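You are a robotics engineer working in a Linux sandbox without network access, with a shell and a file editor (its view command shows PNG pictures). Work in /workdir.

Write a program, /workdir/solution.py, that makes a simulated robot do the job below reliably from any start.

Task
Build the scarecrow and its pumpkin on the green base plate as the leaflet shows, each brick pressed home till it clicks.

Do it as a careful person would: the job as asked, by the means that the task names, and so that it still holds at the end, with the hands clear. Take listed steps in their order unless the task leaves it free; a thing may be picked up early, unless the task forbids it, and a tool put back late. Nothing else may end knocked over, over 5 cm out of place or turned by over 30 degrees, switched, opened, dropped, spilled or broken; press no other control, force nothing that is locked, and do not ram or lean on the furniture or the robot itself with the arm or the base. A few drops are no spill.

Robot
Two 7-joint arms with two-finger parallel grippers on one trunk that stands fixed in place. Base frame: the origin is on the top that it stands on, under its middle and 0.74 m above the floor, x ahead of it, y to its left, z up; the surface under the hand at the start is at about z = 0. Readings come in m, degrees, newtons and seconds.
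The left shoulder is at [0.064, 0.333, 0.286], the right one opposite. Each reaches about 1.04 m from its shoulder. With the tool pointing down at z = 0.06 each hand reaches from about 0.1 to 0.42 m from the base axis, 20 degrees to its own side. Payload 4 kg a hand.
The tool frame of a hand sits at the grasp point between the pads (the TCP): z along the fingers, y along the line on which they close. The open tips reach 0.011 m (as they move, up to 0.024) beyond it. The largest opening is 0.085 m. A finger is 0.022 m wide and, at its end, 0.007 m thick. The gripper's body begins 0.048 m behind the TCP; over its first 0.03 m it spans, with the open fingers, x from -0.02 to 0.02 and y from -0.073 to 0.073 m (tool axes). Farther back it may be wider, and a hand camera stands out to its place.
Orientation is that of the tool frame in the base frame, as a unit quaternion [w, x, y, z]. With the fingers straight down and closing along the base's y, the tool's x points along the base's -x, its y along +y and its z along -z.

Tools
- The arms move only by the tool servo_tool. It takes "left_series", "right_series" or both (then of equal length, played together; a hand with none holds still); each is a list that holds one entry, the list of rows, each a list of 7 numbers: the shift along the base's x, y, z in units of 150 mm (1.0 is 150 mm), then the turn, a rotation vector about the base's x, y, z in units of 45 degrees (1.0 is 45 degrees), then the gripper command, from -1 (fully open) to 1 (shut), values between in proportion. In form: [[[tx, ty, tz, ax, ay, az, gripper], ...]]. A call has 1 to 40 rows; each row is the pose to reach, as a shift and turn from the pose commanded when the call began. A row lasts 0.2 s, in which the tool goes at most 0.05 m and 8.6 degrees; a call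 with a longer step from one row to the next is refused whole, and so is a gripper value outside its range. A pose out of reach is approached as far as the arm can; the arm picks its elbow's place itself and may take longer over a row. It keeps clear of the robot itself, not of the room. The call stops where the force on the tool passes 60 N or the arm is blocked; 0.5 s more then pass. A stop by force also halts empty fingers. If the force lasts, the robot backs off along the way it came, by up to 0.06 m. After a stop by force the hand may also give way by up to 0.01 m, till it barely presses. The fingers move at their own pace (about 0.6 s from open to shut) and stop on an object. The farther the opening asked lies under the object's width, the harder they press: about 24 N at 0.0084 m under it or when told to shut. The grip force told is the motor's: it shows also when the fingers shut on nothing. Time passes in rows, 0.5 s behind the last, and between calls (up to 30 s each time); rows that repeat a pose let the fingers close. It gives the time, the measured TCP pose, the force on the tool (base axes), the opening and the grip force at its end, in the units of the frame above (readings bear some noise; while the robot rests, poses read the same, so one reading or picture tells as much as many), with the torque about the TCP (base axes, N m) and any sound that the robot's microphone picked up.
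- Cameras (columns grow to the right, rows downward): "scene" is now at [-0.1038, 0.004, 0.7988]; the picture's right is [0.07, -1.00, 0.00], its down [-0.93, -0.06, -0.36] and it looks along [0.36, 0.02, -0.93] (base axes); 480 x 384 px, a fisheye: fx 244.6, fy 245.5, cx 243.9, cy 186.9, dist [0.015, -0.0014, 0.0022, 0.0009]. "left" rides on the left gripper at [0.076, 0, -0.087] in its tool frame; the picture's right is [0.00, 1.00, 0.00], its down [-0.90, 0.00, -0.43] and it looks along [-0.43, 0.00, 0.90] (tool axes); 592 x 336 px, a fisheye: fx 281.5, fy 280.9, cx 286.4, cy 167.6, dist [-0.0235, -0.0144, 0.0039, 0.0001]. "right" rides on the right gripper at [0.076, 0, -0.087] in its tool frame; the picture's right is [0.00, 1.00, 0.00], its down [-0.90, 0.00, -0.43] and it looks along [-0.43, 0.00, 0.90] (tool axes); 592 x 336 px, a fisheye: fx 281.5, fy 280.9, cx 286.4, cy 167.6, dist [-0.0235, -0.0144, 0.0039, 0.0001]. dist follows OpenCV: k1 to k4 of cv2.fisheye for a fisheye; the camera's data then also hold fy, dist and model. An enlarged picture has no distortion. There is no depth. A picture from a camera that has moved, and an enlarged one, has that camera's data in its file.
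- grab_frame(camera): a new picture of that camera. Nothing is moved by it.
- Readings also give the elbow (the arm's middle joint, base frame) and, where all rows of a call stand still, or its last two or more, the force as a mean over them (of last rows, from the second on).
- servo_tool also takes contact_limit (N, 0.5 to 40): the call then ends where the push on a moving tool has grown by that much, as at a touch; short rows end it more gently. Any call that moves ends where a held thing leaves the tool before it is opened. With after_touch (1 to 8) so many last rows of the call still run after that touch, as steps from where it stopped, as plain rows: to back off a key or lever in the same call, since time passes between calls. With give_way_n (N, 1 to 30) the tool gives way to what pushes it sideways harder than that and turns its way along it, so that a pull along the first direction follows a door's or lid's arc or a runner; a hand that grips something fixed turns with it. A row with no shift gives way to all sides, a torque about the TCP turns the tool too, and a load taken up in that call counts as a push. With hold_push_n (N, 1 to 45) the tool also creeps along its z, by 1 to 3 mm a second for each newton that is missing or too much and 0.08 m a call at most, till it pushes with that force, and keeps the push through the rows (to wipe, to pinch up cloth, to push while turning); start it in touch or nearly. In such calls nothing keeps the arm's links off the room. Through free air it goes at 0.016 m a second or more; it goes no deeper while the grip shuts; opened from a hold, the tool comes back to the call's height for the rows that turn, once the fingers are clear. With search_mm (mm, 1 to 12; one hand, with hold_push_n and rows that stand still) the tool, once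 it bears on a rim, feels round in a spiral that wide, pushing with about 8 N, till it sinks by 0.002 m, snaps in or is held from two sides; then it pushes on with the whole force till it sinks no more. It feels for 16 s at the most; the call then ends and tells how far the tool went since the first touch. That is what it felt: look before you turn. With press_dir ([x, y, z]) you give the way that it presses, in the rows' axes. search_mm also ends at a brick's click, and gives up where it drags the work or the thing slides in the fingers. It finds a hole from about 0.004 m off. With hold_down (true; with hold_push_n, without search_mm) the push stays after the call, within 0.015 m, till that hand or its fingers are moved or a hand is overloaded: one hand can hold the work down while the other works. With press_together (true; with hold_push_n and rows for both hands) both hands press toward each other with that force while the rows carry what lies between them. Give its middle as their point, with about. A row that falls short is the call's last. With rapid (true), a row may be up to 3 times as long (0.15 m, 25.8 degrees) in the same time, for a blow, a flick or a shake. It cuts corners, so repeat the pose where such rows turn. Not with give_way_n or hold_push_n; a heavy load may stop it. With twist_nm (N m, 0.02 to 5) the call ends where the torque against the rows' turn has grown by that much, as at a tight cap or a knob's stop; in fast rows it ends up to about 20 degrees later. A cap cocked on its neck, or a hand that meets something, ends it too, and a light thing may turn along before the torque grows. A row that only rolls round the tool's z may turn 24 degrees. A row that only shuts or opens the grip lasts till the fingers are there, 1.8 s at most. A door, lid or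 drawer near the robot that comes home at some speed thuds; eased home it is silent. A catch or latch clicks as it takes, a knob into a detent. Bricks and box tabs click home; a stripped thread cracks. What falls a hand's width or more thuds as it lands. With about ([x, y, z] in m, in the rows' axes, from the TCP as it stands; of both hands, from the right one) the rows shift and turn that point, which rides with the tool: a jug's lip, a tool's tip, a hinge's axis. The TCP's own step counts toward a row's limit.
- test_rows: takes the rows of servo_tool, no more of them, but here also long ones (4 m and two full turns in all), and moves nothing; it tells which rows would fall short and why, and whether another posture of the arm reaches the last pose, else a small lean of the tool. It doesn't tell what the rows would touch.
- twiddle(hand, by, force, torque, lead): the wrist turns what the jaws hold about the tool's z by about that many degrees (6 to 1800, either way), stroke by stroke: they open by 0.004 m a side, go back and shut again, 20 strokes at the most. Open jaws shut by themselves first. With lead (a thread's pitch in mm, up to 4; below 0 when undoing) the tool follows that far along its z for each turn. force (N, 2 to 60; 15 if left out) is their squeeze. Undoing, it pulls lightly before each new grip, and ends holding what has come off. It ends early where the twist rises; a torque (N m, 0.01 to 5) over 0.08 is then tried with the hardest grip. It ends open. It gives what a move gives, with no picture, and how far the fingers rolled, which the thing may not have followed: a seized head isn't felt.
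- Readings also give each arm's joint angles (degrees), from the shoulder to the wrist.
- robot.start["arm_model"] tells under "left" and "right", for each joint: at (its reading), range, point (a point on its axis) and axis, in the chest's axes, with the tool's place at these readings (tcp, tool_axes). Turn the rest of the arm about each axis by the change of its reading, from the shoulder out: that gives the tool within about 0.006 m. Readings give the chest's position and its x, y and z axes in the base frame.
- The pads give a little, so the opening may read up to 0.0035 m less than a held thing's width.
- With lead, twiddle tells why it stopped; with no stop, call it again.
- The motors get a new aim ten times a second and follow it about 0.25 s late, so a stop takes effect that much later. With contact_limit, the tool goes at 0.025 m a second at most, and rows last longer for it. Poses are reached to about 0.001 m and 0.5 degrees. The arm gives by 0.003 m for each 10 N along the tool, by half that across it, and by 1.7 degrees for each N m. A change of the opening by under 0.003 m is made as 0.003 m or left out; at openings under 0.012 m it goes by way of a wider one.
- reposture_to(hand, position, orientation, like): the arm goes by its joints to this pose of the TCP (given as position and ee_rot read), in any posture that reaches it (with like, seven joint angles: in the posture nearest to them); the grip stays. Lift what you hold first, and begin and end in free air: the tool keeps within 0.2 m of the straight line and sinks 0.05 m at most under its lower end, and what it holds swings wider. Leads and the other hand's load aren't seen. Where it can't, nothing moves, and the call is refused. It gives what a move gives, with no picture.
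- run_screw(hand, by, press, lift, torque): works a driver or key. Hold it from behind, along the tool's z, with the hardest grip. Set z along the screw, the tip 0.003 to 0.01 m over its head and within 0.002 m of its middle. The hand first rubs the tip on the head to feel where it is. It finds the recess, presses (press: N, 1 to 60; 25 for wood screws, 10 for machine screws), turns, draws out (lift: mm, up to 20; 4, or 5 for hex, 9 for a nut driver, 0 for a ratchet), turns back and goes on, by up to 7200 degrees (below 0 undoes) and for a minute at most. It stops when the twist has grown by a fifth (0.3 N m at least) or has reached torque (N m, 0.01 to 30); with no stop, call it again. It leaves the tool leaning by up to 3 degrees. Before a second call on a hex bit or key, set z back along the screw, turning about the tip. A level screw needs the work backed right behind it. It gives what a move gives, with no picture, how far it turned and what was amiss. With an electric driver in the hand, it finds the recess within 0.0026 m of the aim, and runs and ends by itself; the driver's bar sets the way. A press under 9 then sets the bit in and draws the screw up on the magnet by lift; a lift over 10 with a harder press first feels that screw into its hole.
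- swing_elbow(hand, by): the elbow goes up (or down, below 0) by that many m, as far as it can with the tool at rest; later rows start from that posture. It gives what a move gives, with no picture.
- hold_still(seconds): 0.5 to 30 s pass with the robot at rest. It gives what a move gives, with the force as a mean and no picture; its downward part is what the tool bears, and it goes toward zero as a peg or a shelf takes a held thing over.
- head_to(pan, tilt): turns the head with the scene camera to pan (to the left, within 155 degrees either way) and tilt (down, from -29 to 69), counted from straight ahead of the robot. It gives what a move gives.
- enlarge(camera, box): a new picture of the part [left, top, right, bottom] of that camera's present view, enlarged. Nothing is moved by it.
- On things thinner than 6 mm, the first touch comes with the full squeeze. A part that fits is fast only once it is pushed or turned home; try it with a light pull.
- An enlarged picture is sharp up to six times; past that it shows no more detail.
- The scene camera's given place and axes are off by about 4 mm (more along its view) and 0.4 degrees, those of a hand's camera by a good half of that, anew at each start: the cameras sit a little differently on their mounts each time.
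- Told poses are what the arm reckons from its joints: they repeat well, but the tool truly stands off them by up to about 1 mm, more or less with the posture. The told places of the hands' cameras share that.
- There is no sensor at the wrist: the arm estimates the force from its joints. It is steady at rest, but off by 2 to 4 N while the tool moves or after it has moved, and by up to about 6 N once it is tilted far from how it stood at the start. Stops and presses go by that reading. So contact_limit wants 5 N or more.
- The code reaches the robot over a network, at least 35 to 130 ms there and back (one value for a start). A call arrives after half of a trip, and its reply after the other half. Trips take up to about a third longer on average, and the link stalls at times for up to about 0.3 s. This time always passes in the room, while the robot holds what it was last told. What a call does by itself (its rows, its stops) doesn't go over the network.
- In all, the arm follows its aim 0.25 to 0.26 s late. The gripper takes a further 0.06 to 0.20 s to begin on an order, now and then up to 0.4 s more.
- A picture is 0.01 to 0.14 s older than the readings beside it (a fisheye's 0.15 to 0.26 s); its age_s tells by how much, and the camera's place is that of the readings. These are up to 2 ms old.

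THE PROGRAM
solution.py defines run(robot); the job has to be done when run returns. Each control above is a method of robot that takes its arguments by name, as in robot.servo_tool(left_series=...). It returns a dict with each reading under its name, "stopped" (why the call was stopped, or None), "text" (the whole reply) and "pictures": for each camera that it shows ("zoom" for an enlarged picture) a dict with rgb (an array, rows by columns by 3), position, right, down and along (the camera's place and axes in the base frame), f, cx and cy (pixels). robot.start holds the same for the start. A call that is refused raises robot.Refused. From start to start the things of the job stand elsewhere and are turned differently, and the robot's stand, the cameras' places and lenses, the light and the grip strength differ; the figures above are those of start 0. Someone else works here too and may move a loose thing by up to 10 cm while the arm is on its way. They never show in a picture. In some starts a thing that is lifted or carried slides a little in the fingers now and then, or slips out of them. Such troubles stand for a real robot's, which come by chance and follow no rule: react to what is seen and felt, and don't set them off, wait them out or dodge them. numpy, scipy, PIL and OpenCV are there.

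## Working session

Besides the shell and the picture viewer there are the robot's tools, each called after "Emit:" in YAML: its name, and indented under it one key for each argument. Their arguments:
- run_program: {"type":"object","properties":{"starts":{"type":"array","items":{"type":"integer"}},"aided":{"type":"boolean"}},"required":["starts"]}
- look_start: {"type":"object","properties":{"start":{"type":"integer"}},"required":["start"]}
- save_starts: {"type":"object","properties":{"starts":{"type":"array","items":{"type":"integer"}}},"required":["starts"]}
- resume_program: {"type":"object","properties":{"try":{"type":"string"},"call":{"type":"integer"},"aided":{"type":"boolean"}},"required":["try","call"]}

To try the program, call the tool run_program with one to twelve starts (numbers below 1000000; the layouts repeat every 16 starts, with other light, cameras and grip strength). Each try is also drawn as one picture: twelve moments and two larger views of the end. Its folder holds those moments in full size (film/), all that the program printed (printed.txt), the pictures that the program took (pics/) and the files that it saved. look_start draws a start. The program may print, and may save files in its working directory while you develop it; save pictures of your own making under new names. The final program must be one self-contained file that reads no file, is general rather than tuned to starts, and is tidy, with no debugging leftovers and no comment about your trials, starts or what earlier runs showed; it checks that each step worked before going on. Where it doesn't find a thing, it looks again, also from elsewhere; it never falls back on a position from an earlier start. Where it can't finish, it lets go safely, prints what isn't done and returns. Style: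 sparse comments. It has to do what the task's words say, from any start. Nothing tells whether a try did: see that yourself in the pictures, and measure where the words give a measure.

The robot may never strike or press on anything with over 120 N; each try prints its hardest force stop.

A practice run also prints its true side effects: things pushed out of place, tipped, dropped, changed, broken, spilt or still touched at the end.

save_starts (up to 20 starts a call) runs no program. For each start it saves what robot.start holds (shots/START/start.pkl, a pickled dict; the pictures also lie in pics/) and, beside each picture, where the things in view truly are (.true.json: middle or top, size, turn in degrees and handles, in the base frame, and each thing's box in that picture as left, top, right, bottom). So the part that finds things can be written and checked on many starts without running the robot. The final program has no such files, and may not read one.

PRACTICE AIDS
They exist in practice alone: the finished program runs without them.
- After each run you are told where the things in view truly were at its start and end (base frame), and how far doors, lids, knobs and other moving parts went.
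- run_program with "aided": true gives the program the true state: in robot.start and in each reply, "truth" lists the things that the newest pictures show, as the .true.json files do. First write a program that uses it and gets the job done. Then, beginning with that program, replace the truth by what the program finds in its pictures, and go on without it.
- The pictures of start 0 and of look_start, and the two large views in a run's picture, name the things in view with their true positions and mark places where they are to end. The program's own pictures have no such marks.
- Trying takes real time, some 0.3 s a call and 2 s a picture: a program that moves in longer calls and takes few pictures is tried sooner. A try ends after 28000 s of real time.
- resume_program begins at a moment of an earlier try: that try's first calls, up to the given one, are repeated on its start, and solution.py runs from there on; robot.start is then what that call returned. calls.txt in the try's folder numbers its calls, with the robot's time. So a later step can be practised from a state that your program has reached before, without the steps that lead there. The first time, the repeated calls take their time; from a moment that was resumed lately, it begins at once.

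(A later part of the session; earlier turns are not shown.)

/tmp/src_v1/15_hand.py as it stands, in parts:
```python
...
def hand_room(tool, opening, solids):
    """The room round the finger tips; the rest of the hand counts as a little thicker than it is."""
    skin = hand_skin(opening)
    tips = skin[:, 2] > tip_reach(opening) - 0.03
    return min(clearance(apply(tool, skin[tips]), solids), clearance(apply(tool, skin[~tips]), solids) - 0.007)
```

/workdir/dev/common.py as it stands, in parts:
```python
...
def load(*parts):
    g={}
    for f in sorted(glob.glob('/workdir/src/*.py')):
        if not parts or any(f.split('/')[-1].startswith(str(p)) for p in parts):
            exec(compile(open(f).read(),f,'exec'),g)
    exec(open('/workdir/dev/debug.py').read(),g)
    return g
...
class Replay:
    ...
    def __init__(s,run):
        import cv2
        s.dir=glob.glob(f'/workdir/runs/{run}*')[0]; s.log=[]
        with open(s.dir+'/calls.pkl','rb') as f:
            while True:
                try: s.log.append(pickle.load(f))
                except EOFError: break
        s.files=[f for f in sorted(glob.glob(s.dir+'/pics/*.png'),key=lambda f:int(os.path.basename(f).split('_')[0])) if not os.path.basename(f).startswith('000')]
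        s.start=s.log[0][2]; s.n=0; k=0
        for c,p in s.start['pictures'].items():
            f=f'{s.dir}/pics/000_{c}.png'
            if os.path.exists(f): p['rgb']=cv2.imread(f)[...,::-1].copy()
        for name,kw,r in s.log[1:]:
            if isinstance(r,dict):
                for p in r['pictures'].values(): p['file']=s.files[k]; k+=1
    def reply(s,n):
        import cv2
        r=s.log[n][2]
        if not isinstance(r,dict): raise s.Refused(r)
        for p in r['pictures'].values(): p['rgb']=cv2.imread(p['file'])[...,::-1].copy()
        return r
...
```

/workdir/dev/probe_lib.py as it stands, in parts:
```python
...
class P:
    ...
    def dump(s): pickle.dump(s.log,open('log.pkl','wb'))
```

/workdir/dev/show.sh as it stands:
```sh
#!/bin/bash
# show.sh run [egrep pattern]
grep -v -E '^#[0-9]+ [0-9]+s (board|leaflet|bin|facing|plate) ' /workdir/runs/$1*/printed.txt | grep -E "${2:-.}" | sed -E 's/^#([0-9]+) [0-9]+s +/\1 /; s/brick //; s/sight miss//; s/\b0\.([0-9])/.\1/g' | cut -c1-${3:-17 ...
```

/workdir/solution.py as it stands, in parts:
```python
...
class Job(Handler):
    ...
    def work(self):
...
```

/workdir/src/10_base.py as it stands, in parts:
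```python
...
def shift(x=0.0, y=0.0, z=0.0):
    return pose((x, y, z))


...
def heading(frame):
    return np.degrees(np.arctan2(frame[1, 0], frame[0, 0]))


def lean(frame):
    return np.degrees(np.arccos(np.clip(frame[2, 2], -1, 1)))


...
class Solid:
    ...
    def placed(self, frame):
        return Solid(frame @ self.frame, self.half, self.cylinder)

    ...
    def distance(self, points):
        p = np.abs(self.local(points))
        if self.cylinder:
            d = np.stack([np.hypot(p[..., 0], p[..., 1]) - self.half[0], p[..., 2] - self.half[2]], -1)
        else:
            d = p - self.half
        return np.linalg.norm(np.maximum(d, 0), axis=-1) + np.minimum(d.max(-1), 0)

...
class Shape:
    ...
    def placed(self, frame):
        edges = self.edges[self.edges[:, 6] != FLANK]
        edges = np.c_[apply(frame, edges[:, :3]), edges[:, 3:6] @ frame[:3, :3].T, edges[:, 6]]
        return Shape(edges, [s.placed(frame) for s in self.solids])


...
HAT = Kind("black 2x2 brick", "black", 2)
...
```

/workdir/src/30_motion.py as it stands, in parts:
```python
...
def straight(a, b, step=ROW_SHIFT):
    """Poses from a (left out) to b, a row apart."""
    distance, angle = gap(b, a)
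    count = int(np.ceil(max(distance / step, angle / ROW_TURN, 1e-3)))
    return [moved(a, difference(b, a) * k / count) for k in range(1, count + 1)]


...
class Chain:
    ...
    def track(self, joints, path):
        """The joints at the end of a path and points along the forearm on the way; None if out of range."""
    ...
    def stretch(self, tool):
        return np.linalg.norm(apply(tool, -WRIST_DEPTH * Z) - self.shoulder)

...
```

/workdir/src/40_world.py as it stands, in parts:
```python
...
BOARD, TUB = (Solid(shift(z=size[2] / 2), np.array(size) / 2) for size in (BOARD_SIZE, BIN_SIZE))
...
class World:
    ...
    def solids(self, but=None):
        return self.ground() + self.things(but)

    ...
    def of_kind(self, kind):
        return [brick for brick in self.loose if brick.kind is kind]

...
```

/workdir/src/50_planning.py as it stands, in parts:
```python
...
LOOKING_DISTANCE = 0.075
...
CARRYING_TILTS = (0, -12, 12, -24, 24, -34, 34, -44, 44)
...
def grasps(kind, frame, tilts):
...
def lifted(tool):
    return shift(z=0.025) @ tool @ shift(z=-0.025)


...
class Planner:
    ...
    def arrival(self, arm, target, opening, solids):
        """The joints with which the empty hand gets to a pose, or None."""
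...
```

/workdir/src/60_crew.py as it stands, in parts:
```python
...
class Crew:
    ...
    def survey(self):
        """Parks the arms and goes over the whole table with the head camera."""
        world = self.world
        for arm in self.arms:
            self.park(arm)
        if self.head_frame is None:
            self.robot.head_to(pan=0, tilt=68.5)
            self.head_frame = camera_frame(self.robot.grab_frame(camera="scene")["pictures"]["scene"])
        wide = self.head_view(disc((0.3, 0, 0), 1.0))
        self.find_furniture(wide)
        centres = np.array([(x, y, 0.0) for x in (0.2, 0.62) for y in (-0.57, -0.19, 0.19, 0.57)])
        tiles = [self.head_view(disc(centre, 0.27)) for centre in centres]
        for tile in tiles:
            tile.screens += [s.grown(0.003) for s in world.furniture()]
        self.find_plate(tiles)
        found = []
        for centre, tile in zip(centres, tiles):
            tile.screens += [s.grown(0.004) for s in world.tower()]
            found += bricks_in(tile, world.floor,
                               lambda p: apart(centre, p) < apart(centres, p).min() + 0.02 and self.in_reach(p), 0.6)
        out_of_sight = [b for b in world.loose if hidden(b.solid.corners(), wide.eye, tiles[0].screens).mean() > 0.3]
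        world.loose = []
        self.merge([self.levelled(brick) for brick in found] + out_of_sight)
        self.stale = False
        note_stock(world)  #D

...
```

Emit:
run_program:
  starts: [32,34,37]

```text
start 32: the program ran to its end; ended at 828 s after 557 calls; force stops 0; side effects: none; picture: runs/022_start32/film.png
truly, at the start (base frame, m): green base plate middle [0.351, -0.178, 0.014], turned -174.0 degrees; brown two-by-three brick middle [0.233, -0.381, 0.021], turned 104.0 degrees; brown two-by-three brick middle [0.226, -0.291, 0.021], turned -56.0 degrees; blue two-by-two brick middle [0.396, 0.022, 0.021], turned -100.0 degrees; blue two-by-two brick middle [0.384, 0.23, 0.012], turned -83.0 degrees; blue two-by-six brick middle [0.445, 0.142, 0.019], turned -166.0 degrees; red two-by-four brick middle [0.383, -0.345, 0.021], turned -71.0 degrees; red two-by-eight brick middle [0.31, 0.052, 0.021], turned 90.0 degrees; yellow two-by-two brick middle [0.391, -0.082, 0.021], turned -17.0 degrees; yellow two-by-two brick middle [0.055, 0.152, 0.012], turned -171.0 degrees; orange round brick middle [0.168, 0.063, 0.012], turned -134.0 degrees; black two-by-four building plate middle [0.328, -0.451, 0.014], turned -5.0 degrees; black two-by-two brick middle [0.233, -0.484, 0.012], turned 165.0 degrees; orange round brick middle [0.104, 0.071, 0.012], turned 96.0 degrees; scarecrow leaflet middle [0.583, -0.143, 0.133], turned -100.0 degrees; brick play board middle [0.325, -0.13, 0.005], turned -90.0 degrees
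truly, at the end (base frame, m): green base plate middle [0.36, -0.18, 0.014], turned -171.0 degrees; brown two-by-three brick middle [0.329, -0.193, 0.027], turned 99.0 degrees; brown two-by-three brick middle [0.393, -0.183, 0.027], turned -81.0 degrees; blue two-by-two brick middle [0.331, -0.201, 0.046], turned -81.0 degrees; blue two-by-two brick middle [0.394, -0.191, 0.046], turned -81.0 degrees; blue two-by-six brick middle [0.362, -0.196, 0.066], turned -171.0 degrees; red two-by-four brick middle [0.362, -0.196, 0.085], turned 9.0 degrees; red two-by-eight brick middle [0.362, -0.196, 0.104], turned 9.0 degrees; yellow two-by-two brick middle [0.315, -0.203, 0.123], turned 9.0 degrees; yellow two-by-two brick middle [0.41, -0.188, 0.123], turned -171.0 degrees; orange round brick middle [0.355, -0.148, 0.027], turned 9.0 degrees; black two-by-four building plate middle [0.362, -0.196, 0.136], turned 9.0 degrees; black two-by-two brick middle [0.362, -0.196, 0.149], turned -171.0 degrees
94 0.64]
#464 673s plan left black 2x4 plate [296 -19 12] -> brim cost 0.43 tilt 0.00 w 47
#471 698s   seen [-1.27 -0.01 -0.18] z 8.29 lean 0.79 merit 1.95
#471 698s plan left black 2x4 plate [294 -19 12] -> brim cost 0.05 tilt 0.79 w 47
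#479 707s   sight miss [0.80 -1.00 46 0.80 -0.00 -1.00] slid [0.60 1.20] n1 sup [0.85 0.71] plate [0.80 0.10] [0.79 0.76]
#481 709s   sight miss [-0.30 0.50 11 -0.40 0.30 -0.20] slid [0.10 0.10] n1 sup [0.87 0.70] plate [0.40 0.00] [0.85 0.73]
#483 713s   dab [-0.33 -0.30 2.70] 2.50
#490 720s   press 0.0:2 0.2:4 0.5:6 0.6:8 2.5:8 3.3:10 3.3:13 3.7:14 | side [1.20 -1.10] moved [-0.10 0.30] CLICK
#491 720s   sight miss [-0.60 -0.10 -0.80 0.10 0.10 -0.10] slid [0.20 0.90] n1 sup [0.87 0.68] plate [0.20 0.10] [0.87 0.82]
#494 723s plan left black 2x2 brick [232 -486 10] -> hat cost 1.36 tilt 41.91 w 47
#500 735s   seen [-0.23 2.29 -0.88] z -0.38 lean 0.24 merit 1.74
#500 735s plan left black 2x2 brick [232 -484 9.30] -> hat cost 2.04 tilt 32.07 w 47
#508 747s   sight miss [1.80 0.30 48 0.20 -1.90 0.00] slid [1.90 1.90] n1 sup [0.92 0.68] plate [1.20 0.00] [0.93 0.62]
#510 749s   sight miss [0.30 0.10 11 -0.20 -0.40 0.00] slid [0.20 0.50] n1 sup [0.97 0.64] plate [0.80 0.00] [0.86 0.68]
#512 752s   dab [0.18 -0.61 4.53] 4.80
#519 759s   press 0.0:5 0.4:7 0.5:9 1.1:10 2.8:11 2.9:13 3.0:16 3.2:19 | side [-0.20 0.80] moved [-0.20 0.30] 
#520 760s   press 0.0:19 0.3:21 | side [-0.40 -2.00] moved [0.10 0.50] CLICK
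#521 760s   sight miss [0.90 -0.10 1.20 0.20 -1.70 0.00] slid [0.30 0.30] n1 sup [0.94 0.62] plate [0.40 0.00] [0.90 0.76]
#524 764s plan left orange round brick [167 63 9.60] -> pumpkin cost 1.42 tilt 25.00 w 47
#530 776s   seen [2.82 -1.50 1.51] z 1.38 lean 0.46 merit 1.80
#530 776s plan left orange round brick [170 61 11] -> pumpkin cost 1.50 tilt 24.57 w 47
#538 789s   sight miss [-4.90 -1.00 169 0.40 0.20 0.20] slid [3.70 0.40] n1 sup [0.67 0.96] plate [0.40 0.10] [0.74 0.76]
#540 792s   sight miss [0.30 0.40 44 0.20 0.50 -0.10] slid [0.60 0.50] n1 sup [0.59 0.70] plate [0.80 0.00] [0.80 0.58]
#542 794s structure 7 0.84 0.37 0.15
#542 794s   sight miss [0.30 -0.50 12 -0.20 -0.10 0.70] slid [0.30 0.50] n1 sup [0.59 0.67] plate [0.40 0.10] [0.84 0.37]
#544 800s   dab [-0.33 -0.26 3.01] 3.20
#550 806s   press 0.0:3 0.4:6 0.5:9 1.1:10 2.9:10 2.9:12 3.4:13 | side [1.10 -2.20] moved [0.00 0.10] CLICK
#551 806s   sight miss [-0.50 -0.10 -0.20 0.40 0.20 -1.00] slid [0.30 1.30] n1 sup [0.58 0.50] plate [0.90 0.20] [0.74 0.57]

start 34: the program ran to its end; ended at 872 s after 548 calls; force stops 0; side effects: none; picture: runs/022_start34/film.png
truly, at the start (base frame, m): green base plate middle [0.323, -0.24, 0.014], turned 93.0 degrees; brown two-by-three brick middle [0.136, -0.468, 0.012], turned -3.0 degrees; brown two-by-three brick middle [0.186, -0.387, 0.012], turned -79.0 degrees; blue two-by-two brick middle [0.453, 0.035, 0.016], turned 152.0 degrees; blue two-by-two brick middle [0.374, 0.122, 0.016], turned 51.0 degrees; blue two-by-six brick middle [0.401, -0.059, 0.021], turned -129.0 degrees; red two-by-four brick middle [0.437, -0.429, 0.019], turned 178.0 degrees; red two-by-eight brick middle [0.31, -0.048, 0.021], turned 90.0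 degrees; yellow two-by-two brick middle [0.344, -0.341, 0.021], turned 13.0 degrees; yellow two-by-two brick middle [0.167, -0.079, 0.012], turned -130.0 degrees; orange round brick middle [0.238, -0.075, 0.021], turned -132.0 degrees; black two-by-four building plate middle [0.331, -0.542, 0.014], turned 111.0 degrees; black two-by-two brick middle [0.246, -0.579, 0.016], turned -77.0 degrees; orange round brick middle [0.131, 0.031, 0.012], turned 46.0 degrees; scarecrow leaflet middle [0.588, -0.165, 0.133], turned -88.0 degrees; brick play board middle [0.325, -0.23, 0.005], turned -90.0 degrees
truly, at the end (base frame, m): green base plate middle [0.322, -0.242, 0.014], turned 92.0 degrees; brown two-by-three brick middle [0.313, -0.21, 0.027], turned 2.0 degrees; brown two-by-three brick middle [0.316, -0.274, 0.027], turned 2.0 degrees; blue two-by-two brick middle [0.305, -0.21, 0.046], turned 92.0 degrees; blue two-by-two brick middle [0.308, -0.274, 0.046], turned 92.0 degrees; blue two-by-six brick middle [0.306, -0.242, 0.066], turned -88.0 degrees; red two-by-four brick middle [0.306, -0.242, 0.085], turned 92.0 degrees; red two-by-eight brick middle [0.307, -0.242, 0.104], turned 92.0 degrees; yellow two-by-two brick middle [0.305, -0.194, 0.123], turned 2.0 degrees; yellow two-by-two brick middle [0.308, -0.29, 0.123], turned -88.0 degrees; orange round brick middle [0.238, -0.075, 0.021], turned -132.0 degrees; black two-by-four building plate middle [0.306, -0.242, 0.136], turned 92.0 degrees; black two-by-two brick middle [0.246, -0.579, 0.016], turned -77.0 degrees; orange round brick middle [0.306, -0.242, 0.123], turned 2.0 degrees
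457 699s   seen [-0.62 6.13 1.90] z -2.66 lean 18.65 merit 1.87
#457 699s !! the left hand cannot take the black 2x2 brick
#457 699s plan right black 2x2 brick [246 -577 11] -> [328 -51 28] cost 4.24 tilt 5.36 w 38
#466 728s   seen [-0.17 -3.06 2.30] z -0.30 lean 18.24 merit 1.91
#466 728s !! the right hand cannot take the black 2x2 brick
#466 728s !! the black 2x2 brick cannot be taken
#470 741s board [328 -226] 89.70 0.60
#470 741s leaflet [576 -163] -90.50 0.45
#470 741s bin [297 -744] 84.40 0.55
#478 741s plate [322 -240 15] 92.11
#478 741s 2 orange round 239,-74 2 0.80; black 2x2 246,-583 0 0.64
#478 741s !! the black 2x2 brick cannot be taken
#479 741s board [328 -226] 89.70 0.59
#479 741s leaflet [576 -163] -90.50 0.45
#479 741s bin [299 -739] 84.10 0.56
#487 741s plate [322 -240 15] 92.11
#487 741s 2 orange round 241,-74 0 0.81; black 2x2 248,-584 0 0.55
#487 741s plan left black 2x2 brick [248 -585 9.60] -> [329 -52 28] cost 3.01 tilt 44.00 w 47
#491 770s   seen [-3.07 5.83 6.42] z 2.02 lean 17.91 merit 1.89
#491 770s !! the left hand cannot take the black 2x2 brick
#491 770s !! the black 2x2 brick cannot be taken
#497 787s board [328 -226] 90.00 0.61
#497 787s leaflet [581 -163] -87.80 0.46
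#497 787s bin [302 -737] 82.10 0.55
#505 787s plate [322 -240 15] 92.11
#505 787s 2 orange round 239,-74 0 0.81; black 2x2 247,-577 0 0.46
#505 787s plan right black 2x2 brick [248 -578 9.60] -> hat cost 2.89 tilt 10.00 w 47
#509 803s   seen [-2.37 -2.06 4.76] z 0.21 lean 18.38 merit 1.88
#509 803s !! the right hand cannot take the black 2x2 brick
#509 803s !! the black 2x2 brick cannot be taken
#513 815s board [328 -226] 89.70 0.61
#513 815s leaflet [574 -162] -91.50 0.46
#513 815s bin [295 -734] 81.10 0.56
#521 815s plate [322 -240 15] 92.11
#521 815s 2 orange round 239,-74 1 0.80; black 2x4 plate 245,-575 34 0.44
#525 827s search [209 -548 12] ['black 2x2 brick']
#525 827s !! the black 2x2 brick cannot be taken
#529 835s board [328 -226] 90.00 0.61
#529 835s leaflet [574 -162] -91.50 0.47
#529 835s bin [297 -736] 80.50 0.56
#537 835s plate [322 -240 15] 92.11
#537 835s 2 orange round 239,-74 0 0.81; black 2x2 248,-583 0 0.48
#537 835s plan left black 2x2 brick [248 -584 9.60] -> [328 -51 28] cost 5.99 tilt 44.00 w 38
#543 856s   seen [-2.77 7.26 2.29] z -2.25 lean 18.59 merit 1.88
#543 856s !! the left hand cannot take the black 2x2 brick
#543 856s !! the black 2x2 brick cannot be taken
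Not finished: the hat could not be set. Still to be set: hat, pumpkin.

start 37: the program ran to its end; ended at 671 s after 454 calls; force stops 0; side effects: none; picture: runs/022_start37/film.png
truly, at the start (base frame, m): green base plate middle [0.333, -0.207, 0.014], turned 120.0 degrees; brown two-by-three brick middle [0.211, -0.529, 0.019], turned -164.0 degrees; brown two-by-three brick middle [0.087, -0.426, 0.012], turned -38.0 degrees; blue two-by-two brick middle [0.44, 0.001, 0.018], turned -37.0 degrees; blue two-by-two brick middle [0.292, 0.083, 0.021], turned -85.0 degrees; blue two-by-six brick middle [0.385, 0.106, 0.019], turned -14.0 degrees; red two-by-four brick middle [0.311, -0.38, 0.021], turned 87.0 degrees; red two-by-eight brick middle [0.31, -0.048, 0.021], turned 90.0 degrees; yellow two-by-two brick middle [0.465, -0.286, 0.012], turned -16.0 degrees; yellow two-by-two brick middle [0.218, 0.129, 0.012], turned -94.0 degrees; orange round brick middle [0.231, 0.077, 0.021], turned -14.0 degrees; black two-by-four building plate middle [0.365, -0.465, 0.014], turned -78.0 degrees; black two-by-two brick middle [0.214, -0.444, 0.019], turned 59.0 degrees; orange round brick middle [0.133, -0.037, 0.012], turned -43.0 degrees; brick play board middle [0.325, -0.23, 0.005], turned -90.0 degrees; scarecrow leaflet middle [0.619, -0.188, 0.133], turned -92.0 degrees
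truly, at the end (base frame, m): green base plate middle [0.331, -0.209, 0.014], turned 121.0 degrees; brown two-by-three brick middle [0.321, -0.177, 0.027], turned -149.0 degrees; brown two-by-three brick middle [0.354, -0.232, 0.027], turned 31.0 degrees; blue two-by-two brick middle [0.361, -0.228, 0.046], turned -59.0 degrees; blue two-by-two brick middle [0.328, -0.173, 0.046], turned -59.0 degrees; blue two-by-six brick middle [0.344, -0.2, 0.066], turned -59.0 degrees; red two-by-four brick middle [0.344, -0.2, 0.085], turned 121.0 degrees; red two-by-eight brick middle [0.344, -0.2, 0.104], turned 121.0 degrees; yellow two-by-two brick middle [0.369, -0.242, 0.123], turned -59.0 degrees; yellow two-by-two brick middle [0.32, -0.159, 0.123], turned -59.0 degrees; orange round brick middle [0.303, -0.225, 0.027], turned -59.0 degrees; black two-by-four building plate middle [0.345, -0.2, 0.136], turned -59.0 degrees; black two-by-two brick middle [0.344, -0.2, 0.149], turned 31.0 degrees; orange round brick middle [0.345, -0.2, 0.123], turned -59.0 degrees
31] z 9.02 lean 0.22 merit 1.92
#359 510s plan right black 2x4 plate [364 -464 12] -> brim cost 0.07 tilt 0.22 w 47
#367 519s   sight miss [-1.50 -0.60 46 -0.20 0.10 0.30] slid [0.30 0.50] n1 sup [0.90 0.60] plate [1.10 0.00] [0.83 0.82]
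#369 521s   sight miss [-0.00 -0.60 12 0.10 -0.10 0.20] slid [0.00 0.10] n1 sup [0.90 0.59] plate [0.80 0.00] [0.85 0.82]
#371 524s   dab [0.32 -0.06 3.17] 4.60
#374 526s   press 0.0:4 0.8:9 2.3:8 3.1:11 | side [1.20 0.40] moved [-0.50 -0.10] CLICK
#375 526s   sight miss [-0.20 0.20 -0.10 0.50 0.10 0.10] slid [0.10 0.20] n1 sup [0.86 0.60] plate [0.40 0.10] [0.87 0.86]
#378 530s plan right black 2x2 brick [213 -444 17] -> hat cost 1.61 tilt 17.70 w 47
#384 540s   seen [0.05 0.88 -0.82] z -0.07 lean 18.45 merit 1.87
#384 540s plan right black 2x2 brick [214 -443 16] -> hat cost 1.48 tilt 20.24 w 47
#394 558s   sight miss [-0.40 0.90 46 -0.20 1.50 -0.40] slid [1.60 1.30] n1 sup [0.92 0.68] plate [0.30 0.10] [0.74 0.71]
#396 560s   sight miss [0.80 0.30 11 -0.10 0.40 0.20] slid [0.10 0.20] n1 sup [0.91 0.63] plate [0.40 0.00] [0.76 0.69]
#398 564s   dab [-0.02 0.45 3.15] 6.20
#402 567s   press 0.0:5 0.8:9 2.4:9 2.8:12 2.9:18 | side [1.30 1.40] moved [0.20 -0.20] 
#404 569s   press 0.0:18 0.3:23 0.6:29 | side [0.20 0.10] moved [0.00 0.00] CLICK
#405 569s   sight miss [0.50 -0.10 0.10 0.20 -1.10 0.20] slid [0.20 0.10] n1 sup [0.90 0.62] plate [0.10 0.20] [0.79 0.70]
#408 573s plan left orange round brick [235 77 12] -> pumpkin cost 2.13 tilt 24.17 w 47
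#421 620s structure 3 0.73 0.77 1.00
#421 620s calibration left [-0.81 -1.88 1.41] [0.12 0.12 0.07] worst 0.63 0.72 0.74 [184 170 148]
#421 620s plan left orange round brick [235 77 12] -> pumpkin cost 1.73 tilt 24.17 w 47
#427 633s   seen [-4.11 0.08 6.76] z 8.84 lean 0.41 merit 1.72
#427 633s plan left orange round brick [231 77 19] -> pumpkin cost 1.15 tilt 25.03 w 47
#435 643s   sight miss [0.00 1.10 171 1.40 0.30 -0.90] slid [1.20 1.90] n1 sup [0.65 0.85] plate [0.60 0.10] [0.77 0.78]
#437 646s   sight miss [-1.10 0.20 45 -0.30 -0.00 0.20] slid [0.40 0.40] n1 sup [0.58 0.71] plate [0.70 0.00] [0.74 0.74]
#439 648s   sight miss [-0.00 0.20 11 -0.10 -0.20 0.00] slid [0.20 0.10] n1 sup [0.58 0.61] plate [0.50 0.30] [0.65 0.62]
#441 651s   dab [0.50 -0.16 2.76] 1.30
#445 655s   press 0.0:2 0.2:5 0.5:8 2.5:7 3.2:9 | side [0.00 -1.20] moved [-0.20 0.10] CLICK
#446 655s   sight miss [-1.20 0.00 -0.70 0.10 0.10 0.10] slid [0.10 0.10] n1 sup [0.55 0.62] plate [0.70 0.10] [0.73 0.49]
```

```bash
cd /workdir; dev/show.sh 022_start34 'black 2x2|!!|hat' 150 | head -24; export OMP_NUM_THREADS=1 OPENBLAS_NUM_THREADS=1; cat > /tmp/v2.py <<'EOF'
import sys; sys.path.insert(0,'/workdir/dev')
from common import *
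import cv2,numpy as np
R=Replay(sys.argv[1]); ims=[]
for n in map(int,sys.argv[2:]):
    while R.log[n][0] not in('enlarge','grab_frame'): n-=1
    p=list(R.reply(n)['pictures'].values())[0]; im=cv2.resize(p['rgb'][...,::-1],(500,int(500*p['rgb'].shape[0]/p['rgb'].shape[1]))); im=np.pad(im,((0,max(0,500-im.shape[0])),(0,0),(0,0)))[:500].copy(); cv2.putText(im,str(n),(5,20),0,.7,(0,0,255),2); ims.append(im)
while len(ims)%3 and len(ims)>3: ims.append(ims[0]*0)
cv2.imwrite('/tmp/m.png',np.vstack([np.hstack(ims[i:i+3]) for i in range(0,len(ims),3)]))
EOF
cp /tmp/v2.py dev/pics.py; python3 dev/pics.py 022_start34 470 466 543
```

```text
15 12 blue 2x6 408,-58 2 .84; red 2x4 442,-432 13 .80; orange round 243,-74 0 .80; brown 2x3 186,-385 0 .80; orange round 132,32 0 .79; red 2x8 310,-4
65 search [239 -510 12] ['brown 2x3 brick', 'black 2x2 brick', 'black 2x4 plate']
364 !! the black 2x2 cannot be taken
376 2 orange round 239,-74 0 .80; black 2x2 245,-582 0 .64
376 plan left black 2x2 [246 -582 9.60] -> [328 -51 28] cost 4.74 tilt 44.00 w 47
386 plan left black 2x2 [246 -582 9.60] -> [328 -51 28] cost 4.34 tilt 44.00 w 47
392 !! the left hand cannot take the black 2x2 brick
392 !! the black 2x2 cannot be taken
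406 2 orange round 239,-74 0 .80; black 2x2 246,-583 0 .64
406 !! the black 2x2 cannot be taken
415 2 orange round 241,-75 0 .80; black 2x2 246,-582 0 .62
415 plan left black 2x2 [246 -583 9.60] -> [328 -51 28] cost 3.89 tilt 44.00 w 47
421 !! the left hand cannot take the black 2x2 brick
421 plan right black 2x2 [246 -577 11] -> [328 -51 28] cost 4.10 tilt 5.34 w 38
430 !! the right hand cannot take the black 2x2 brick
430 !! the black 2x2 cannot be taken
442 2 orange round 239,-74 0 .82; black 2x2 246,-578 22 .56
442 !! the black 2x2 cannot be taken
451 2 orange round 239,-74 0 .81; black 2x2 246,-582 0 .64
451 plan left black 2x2 [246 -583 9.60] -> [328 -51 28] cost 3.39 tilt 44.00 w 47
457 !! the left hand cannot take the black 2x2 brick
457 plan right black 2x2 [246 -577 11] -> [328 -51 28] cost 4.24 tilt 5.36 w 38
466 !! the right hand cannot take the black 2x2 brick
466 !! the black 2x2 cannot be taken
```

View /tmp/m.png

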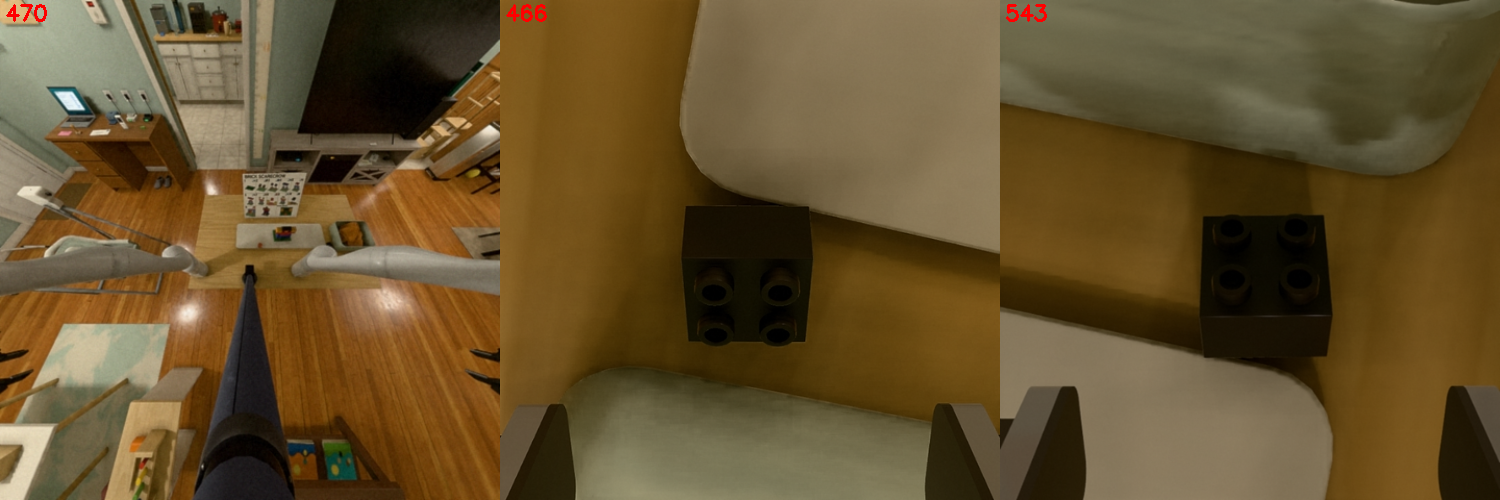

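```bash
cd /workdir && cat /tmp/rep.py; ls runs/022_start34 | head -20
```

```text
import sys; sys.path.insert(0,'/workdir/dev')
from common import *
import numpy as np, io, contextlib
run=sys.argv[1]; r=Replay(run); g={}
exec(open(r.dir+'/solution.py').read(),g)
g['_log']=lambda *a:None
out=[]; picks=[]
def ns(w,load,seat,view,held,st):
    out.append(dict(n=r.n,rgb=view.rgb,cam=view.frame,f=view.f,c=view.centre,tool=view.tool,white=view.white,width=load.arm.width,kind=load.kind.name,held=load.held.copy(),grasp=load.grasp.tool,seat=seat,plate=w.plate.copy(),built=[s.name for s in w.built],hf=held.frame,sf=st.frame,clicks=load.arm.clicks))
g['note_sight']=ns
def np_(p): picks.append(dict(n=r.n,tool=p.tool,brick=p.brick.frame,kind=p.brick.kind.name,loose=[(b.kind.name,b.frame) for b in J.world.loose],plate=J.world.plate,board=J.world.board,leaflet=J.world.leaflet,bin=J.world.bin))
g['note_plan']=np_
J=g['Job'](r)
try:
    with contextlib.redirect_stdout(io.StringIO()): J.work()
except BaseException as e: print('ended',r.n,repr(e)[:100])
pickle.dump((out,picks),open(f'/tmp/sights_{run}.pkl','wb')); print(len(out))
calls.pkl
calls.txt
film
film.png
pics
printed.txt
solution.py
```

```bash
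cd /workdir && cat > dev/upto.py <<'EOF'
"upto.py RUN N: replays a run's own program up to call N and pickles its world as plain data -> /tmp/world.pkl"
import sys; sys.path.insert(0,'/workdir/dev')
from common import *
import numpy as np, io, contextlib
r=Replay(sys.argv[1]); g={}; stops=list(map(int,sys.argv[2:]))
exec(open(r.dir+'/solution.py').read(),g); g['_log']=lambda *a:None
class Done(BaseException): pass
J=g['Job'](r); orig=r.reply
def reply(n):
    if n-1 in stops:
        w=J.world
        pickle.dump(dict(plate=w.plate,board=w.board,leaflet=w.leaflet,bin=w.bin,built=len(w.built),loose=[(b.kind.name,b.frame,b.merit) for b in w.loose],
          arms=[(a.aim,a.reply and {k:v for k,v in a.reply.items() if k!='pictures'},a.parked,a.calibrated,a.lens.correction,a.lens.white,a.opening) for a in J.arms],head=(J.head_frame,J.head.correction,J.head.white),start={k:v for k,v in r.start.items()}),open(f'/tmp/world_{n-1}.pkl','wb'))
        if n-1==max(stops): raise Done
    return orig(n)
r.reply=reply
try:
    with contextlib.redirect_stdout(io.StringIO()): J.work()
except Done: print('ok')
EOF
cat >> dev/common.py <<'EOF'
def job_at(g,n):
    d=pickle.load(open(f'/tmp/world_{n}.pkl','rb'))
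    class R: start=d['start']
    J=g['Job'](R); w=J.world
    for k in ('plate','board','leaflet','bin'): setattr(w,k,d[k])
    w.built=g['STEPS'][:d['built']]; K={k.name:k for k in g['KINDS']}
    w.loose=[g['Brick'](K[k],f,m) for k,f,m in d['loose']]
    for a,x in zip(J.arms,d['arms']): a.aim,a.reply,a.parked,a.calibrated,a.lens.correction,a.lens.white,a.opening=x
    J.head_frame,J.head.correction,J.head.white=d['head']
    return J
EOF
export OMP_NUM_THREADS=1 OPENBLAS_NUM_THREADS=1; time python3 dev/upto.py 022_start34 364 430 466
```

```text
ok
real	1m30.370s
user	1m29.080s
sys	0m0.815s
```

```bash
cd /workdir && cat > /tmp/f4.py <<'EOF'
import sys; sys.path.insert(0,'/workdir/dev')
from common import *
g=load(); globals().update(g)
J=job_at(g,int(sys.argv[1])); w,P=J.world,J.planner
b=w.of_kind(HAT)[0]; print(b.middle,lean(b.frame),w.bin[:2,3],heading(w.bin),'bin dist',TUB.placed(w.bin).distance(b.middle))
things,ground=w.things(b),w.ground()
for arm in J.arms[1:]:
  for gr in grasps(b.kind,b.frame,CARRYING_TILTS):
    if gr.opening<.045: continue
    tool=b.frame@gr.tool
    room=min(hand_room(tool @ shift(z=-back), gr.opening, things) for back in (0, 0.012, 0.03))
    gd=min(hand_room(tool,gr.opening,ground),hand_room(tool,gr.width+.006,ground))
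    if room<-0.01: continue
    ap=tool@shift(z=-LOOKING_DISTANCE); j=P.arrival(arm,ap,gr.opening,w.solids())
    print(arm.name,'z',tool[:3,2].round(2),'x',tool[:3,0].round(1),'stretch %.3f room %.4f ground %.4f'%(arm.chain.stretch(tool),room,gd),'arr',j is not None, j is not None and arm.chain.track(j,straight(ap,tool)+straight(tool,lifted(tool))) is not None)
EOF
export OMP_NUM_THREADS=1 OPENBLAS_NUM_THREADS=1; python3 /tmp/f4.py 466
```

```text
Traceback (most recent call last):
  File "/tmp/f4.py", line 5, in <module>
    b=w.of_kind(HAT)[0]; print(b.middle,lean(b.frame),w.bin[:2,3],heading(w.bin),'bin dist',TUB.placed(w.bin).distance(b.middle))
      ~~~~~~~~~~~~~~^^^
IndexError: list index out of range
```

```bash
cd /workdir && sed -i 's/^b=w.of_kind(HAT)\[0\];/b=Brick(HAT,resting(HAT,turn(turn(Z,13)[:3,0],18.3)@turn(Z,13),(.246,-.578,0),0)); w.loose.append(b);/' /tmp/f4.py; export OMP_NUM_THREADS=1 OPENBLAS_NUM_THREADS=1; python3 /tmp/f4.py 466
```

```text
[ 0.246      -0.578       0.01405045] 18.299999999999994 [ 0.2985 -0.7435] 84.0 bin dist 0.044105629361897505
right z [-0.02  0.11 -0.99] x [-0.2  1.   0.1] stretch 0.349 room -0.0077 ground 0.0060 arr True True
right z [-0.02  0.11 -0.99] x [-0.2  1.   0.1] stretch 0.351 room -0.0081 ground 0.0104 arr True True
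right z [ 0.02 -0.1  -1.  ] x [-0.2  1.  -0.1] stretch 0.289 room -0.0002 ground 0.0066 arr True True
right z [ 0.02 -0.1  -1.  ] x [-0.2  1.  -0.1] stretch 0.291 room -0.0016 ground 0.0107 arr True True
right z [ 0.06 -0.26 -0.96] x [-0.2  0.9 -0.3] stretch 0.240 room 0.0068 ground 0.0073 arr False False
right z [ 0.06 -0.26 -0.96] x [-0.2  0.9 -0.3] stretch 0.242 room 0.0053 ground 0.0113 arr False False
right z [ 0.1  -0.42 -0.9 ] x [-0.2  0.9 -0.4] stretch 0.194 room 0.0141 ground 0.0080 arr False False
right z [ 0.1  -0.42 -0.9 ] x [-0.2  0.9 -0.4] stretch 0.196 room 0.0127 ground 0.0119 arr False False
right z [-0.02  0.11 -0.99] x [ 0.2 -1.  -0.1] stretch 0.349 room -0.0077 ground 0.0060 arr True True
right z [-0.02  0.11 -0.99] x [ 0.2 -1.  -0.1] stretch 0.351 room -0.0081 ground 0.0104 arr True True
right z [ 0.02 -0.1  -1.  ] x [ 0.2 -1.   0.1] stretch 0.289 room -0.0002 ground 0.0066 arr True True
right z [ 0.02 -0.1  -1.  ] x [ 0.2 -1.   0.1] stretch 0.291 room -0.0016 ground 0.0107 arr True True
right z [ 0.06 -0.26 -0.96] x [ 0.2 -0.9  0.3] stretch 0.240 room 0.0068 ground 0.0073 arr False False
right z [ 0.06 -0.26 -0.96] x [ 0.2 -0.9  0.3] stretch 0.242 room 0.0053 ground 0.0113 arr False False
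right z [ 0.1  -0.42 -0.9 ] x [ 0.2 -0.9  0.4] stretch 0.194 room 0.0141 ground 0.0080 arr False False
right z [ 0.1  -0.42 -0.9 ] x [ 0.2 -0.9  0.4] stretch 0.196 room 0.0127 ground 0.0119 arr False False
```

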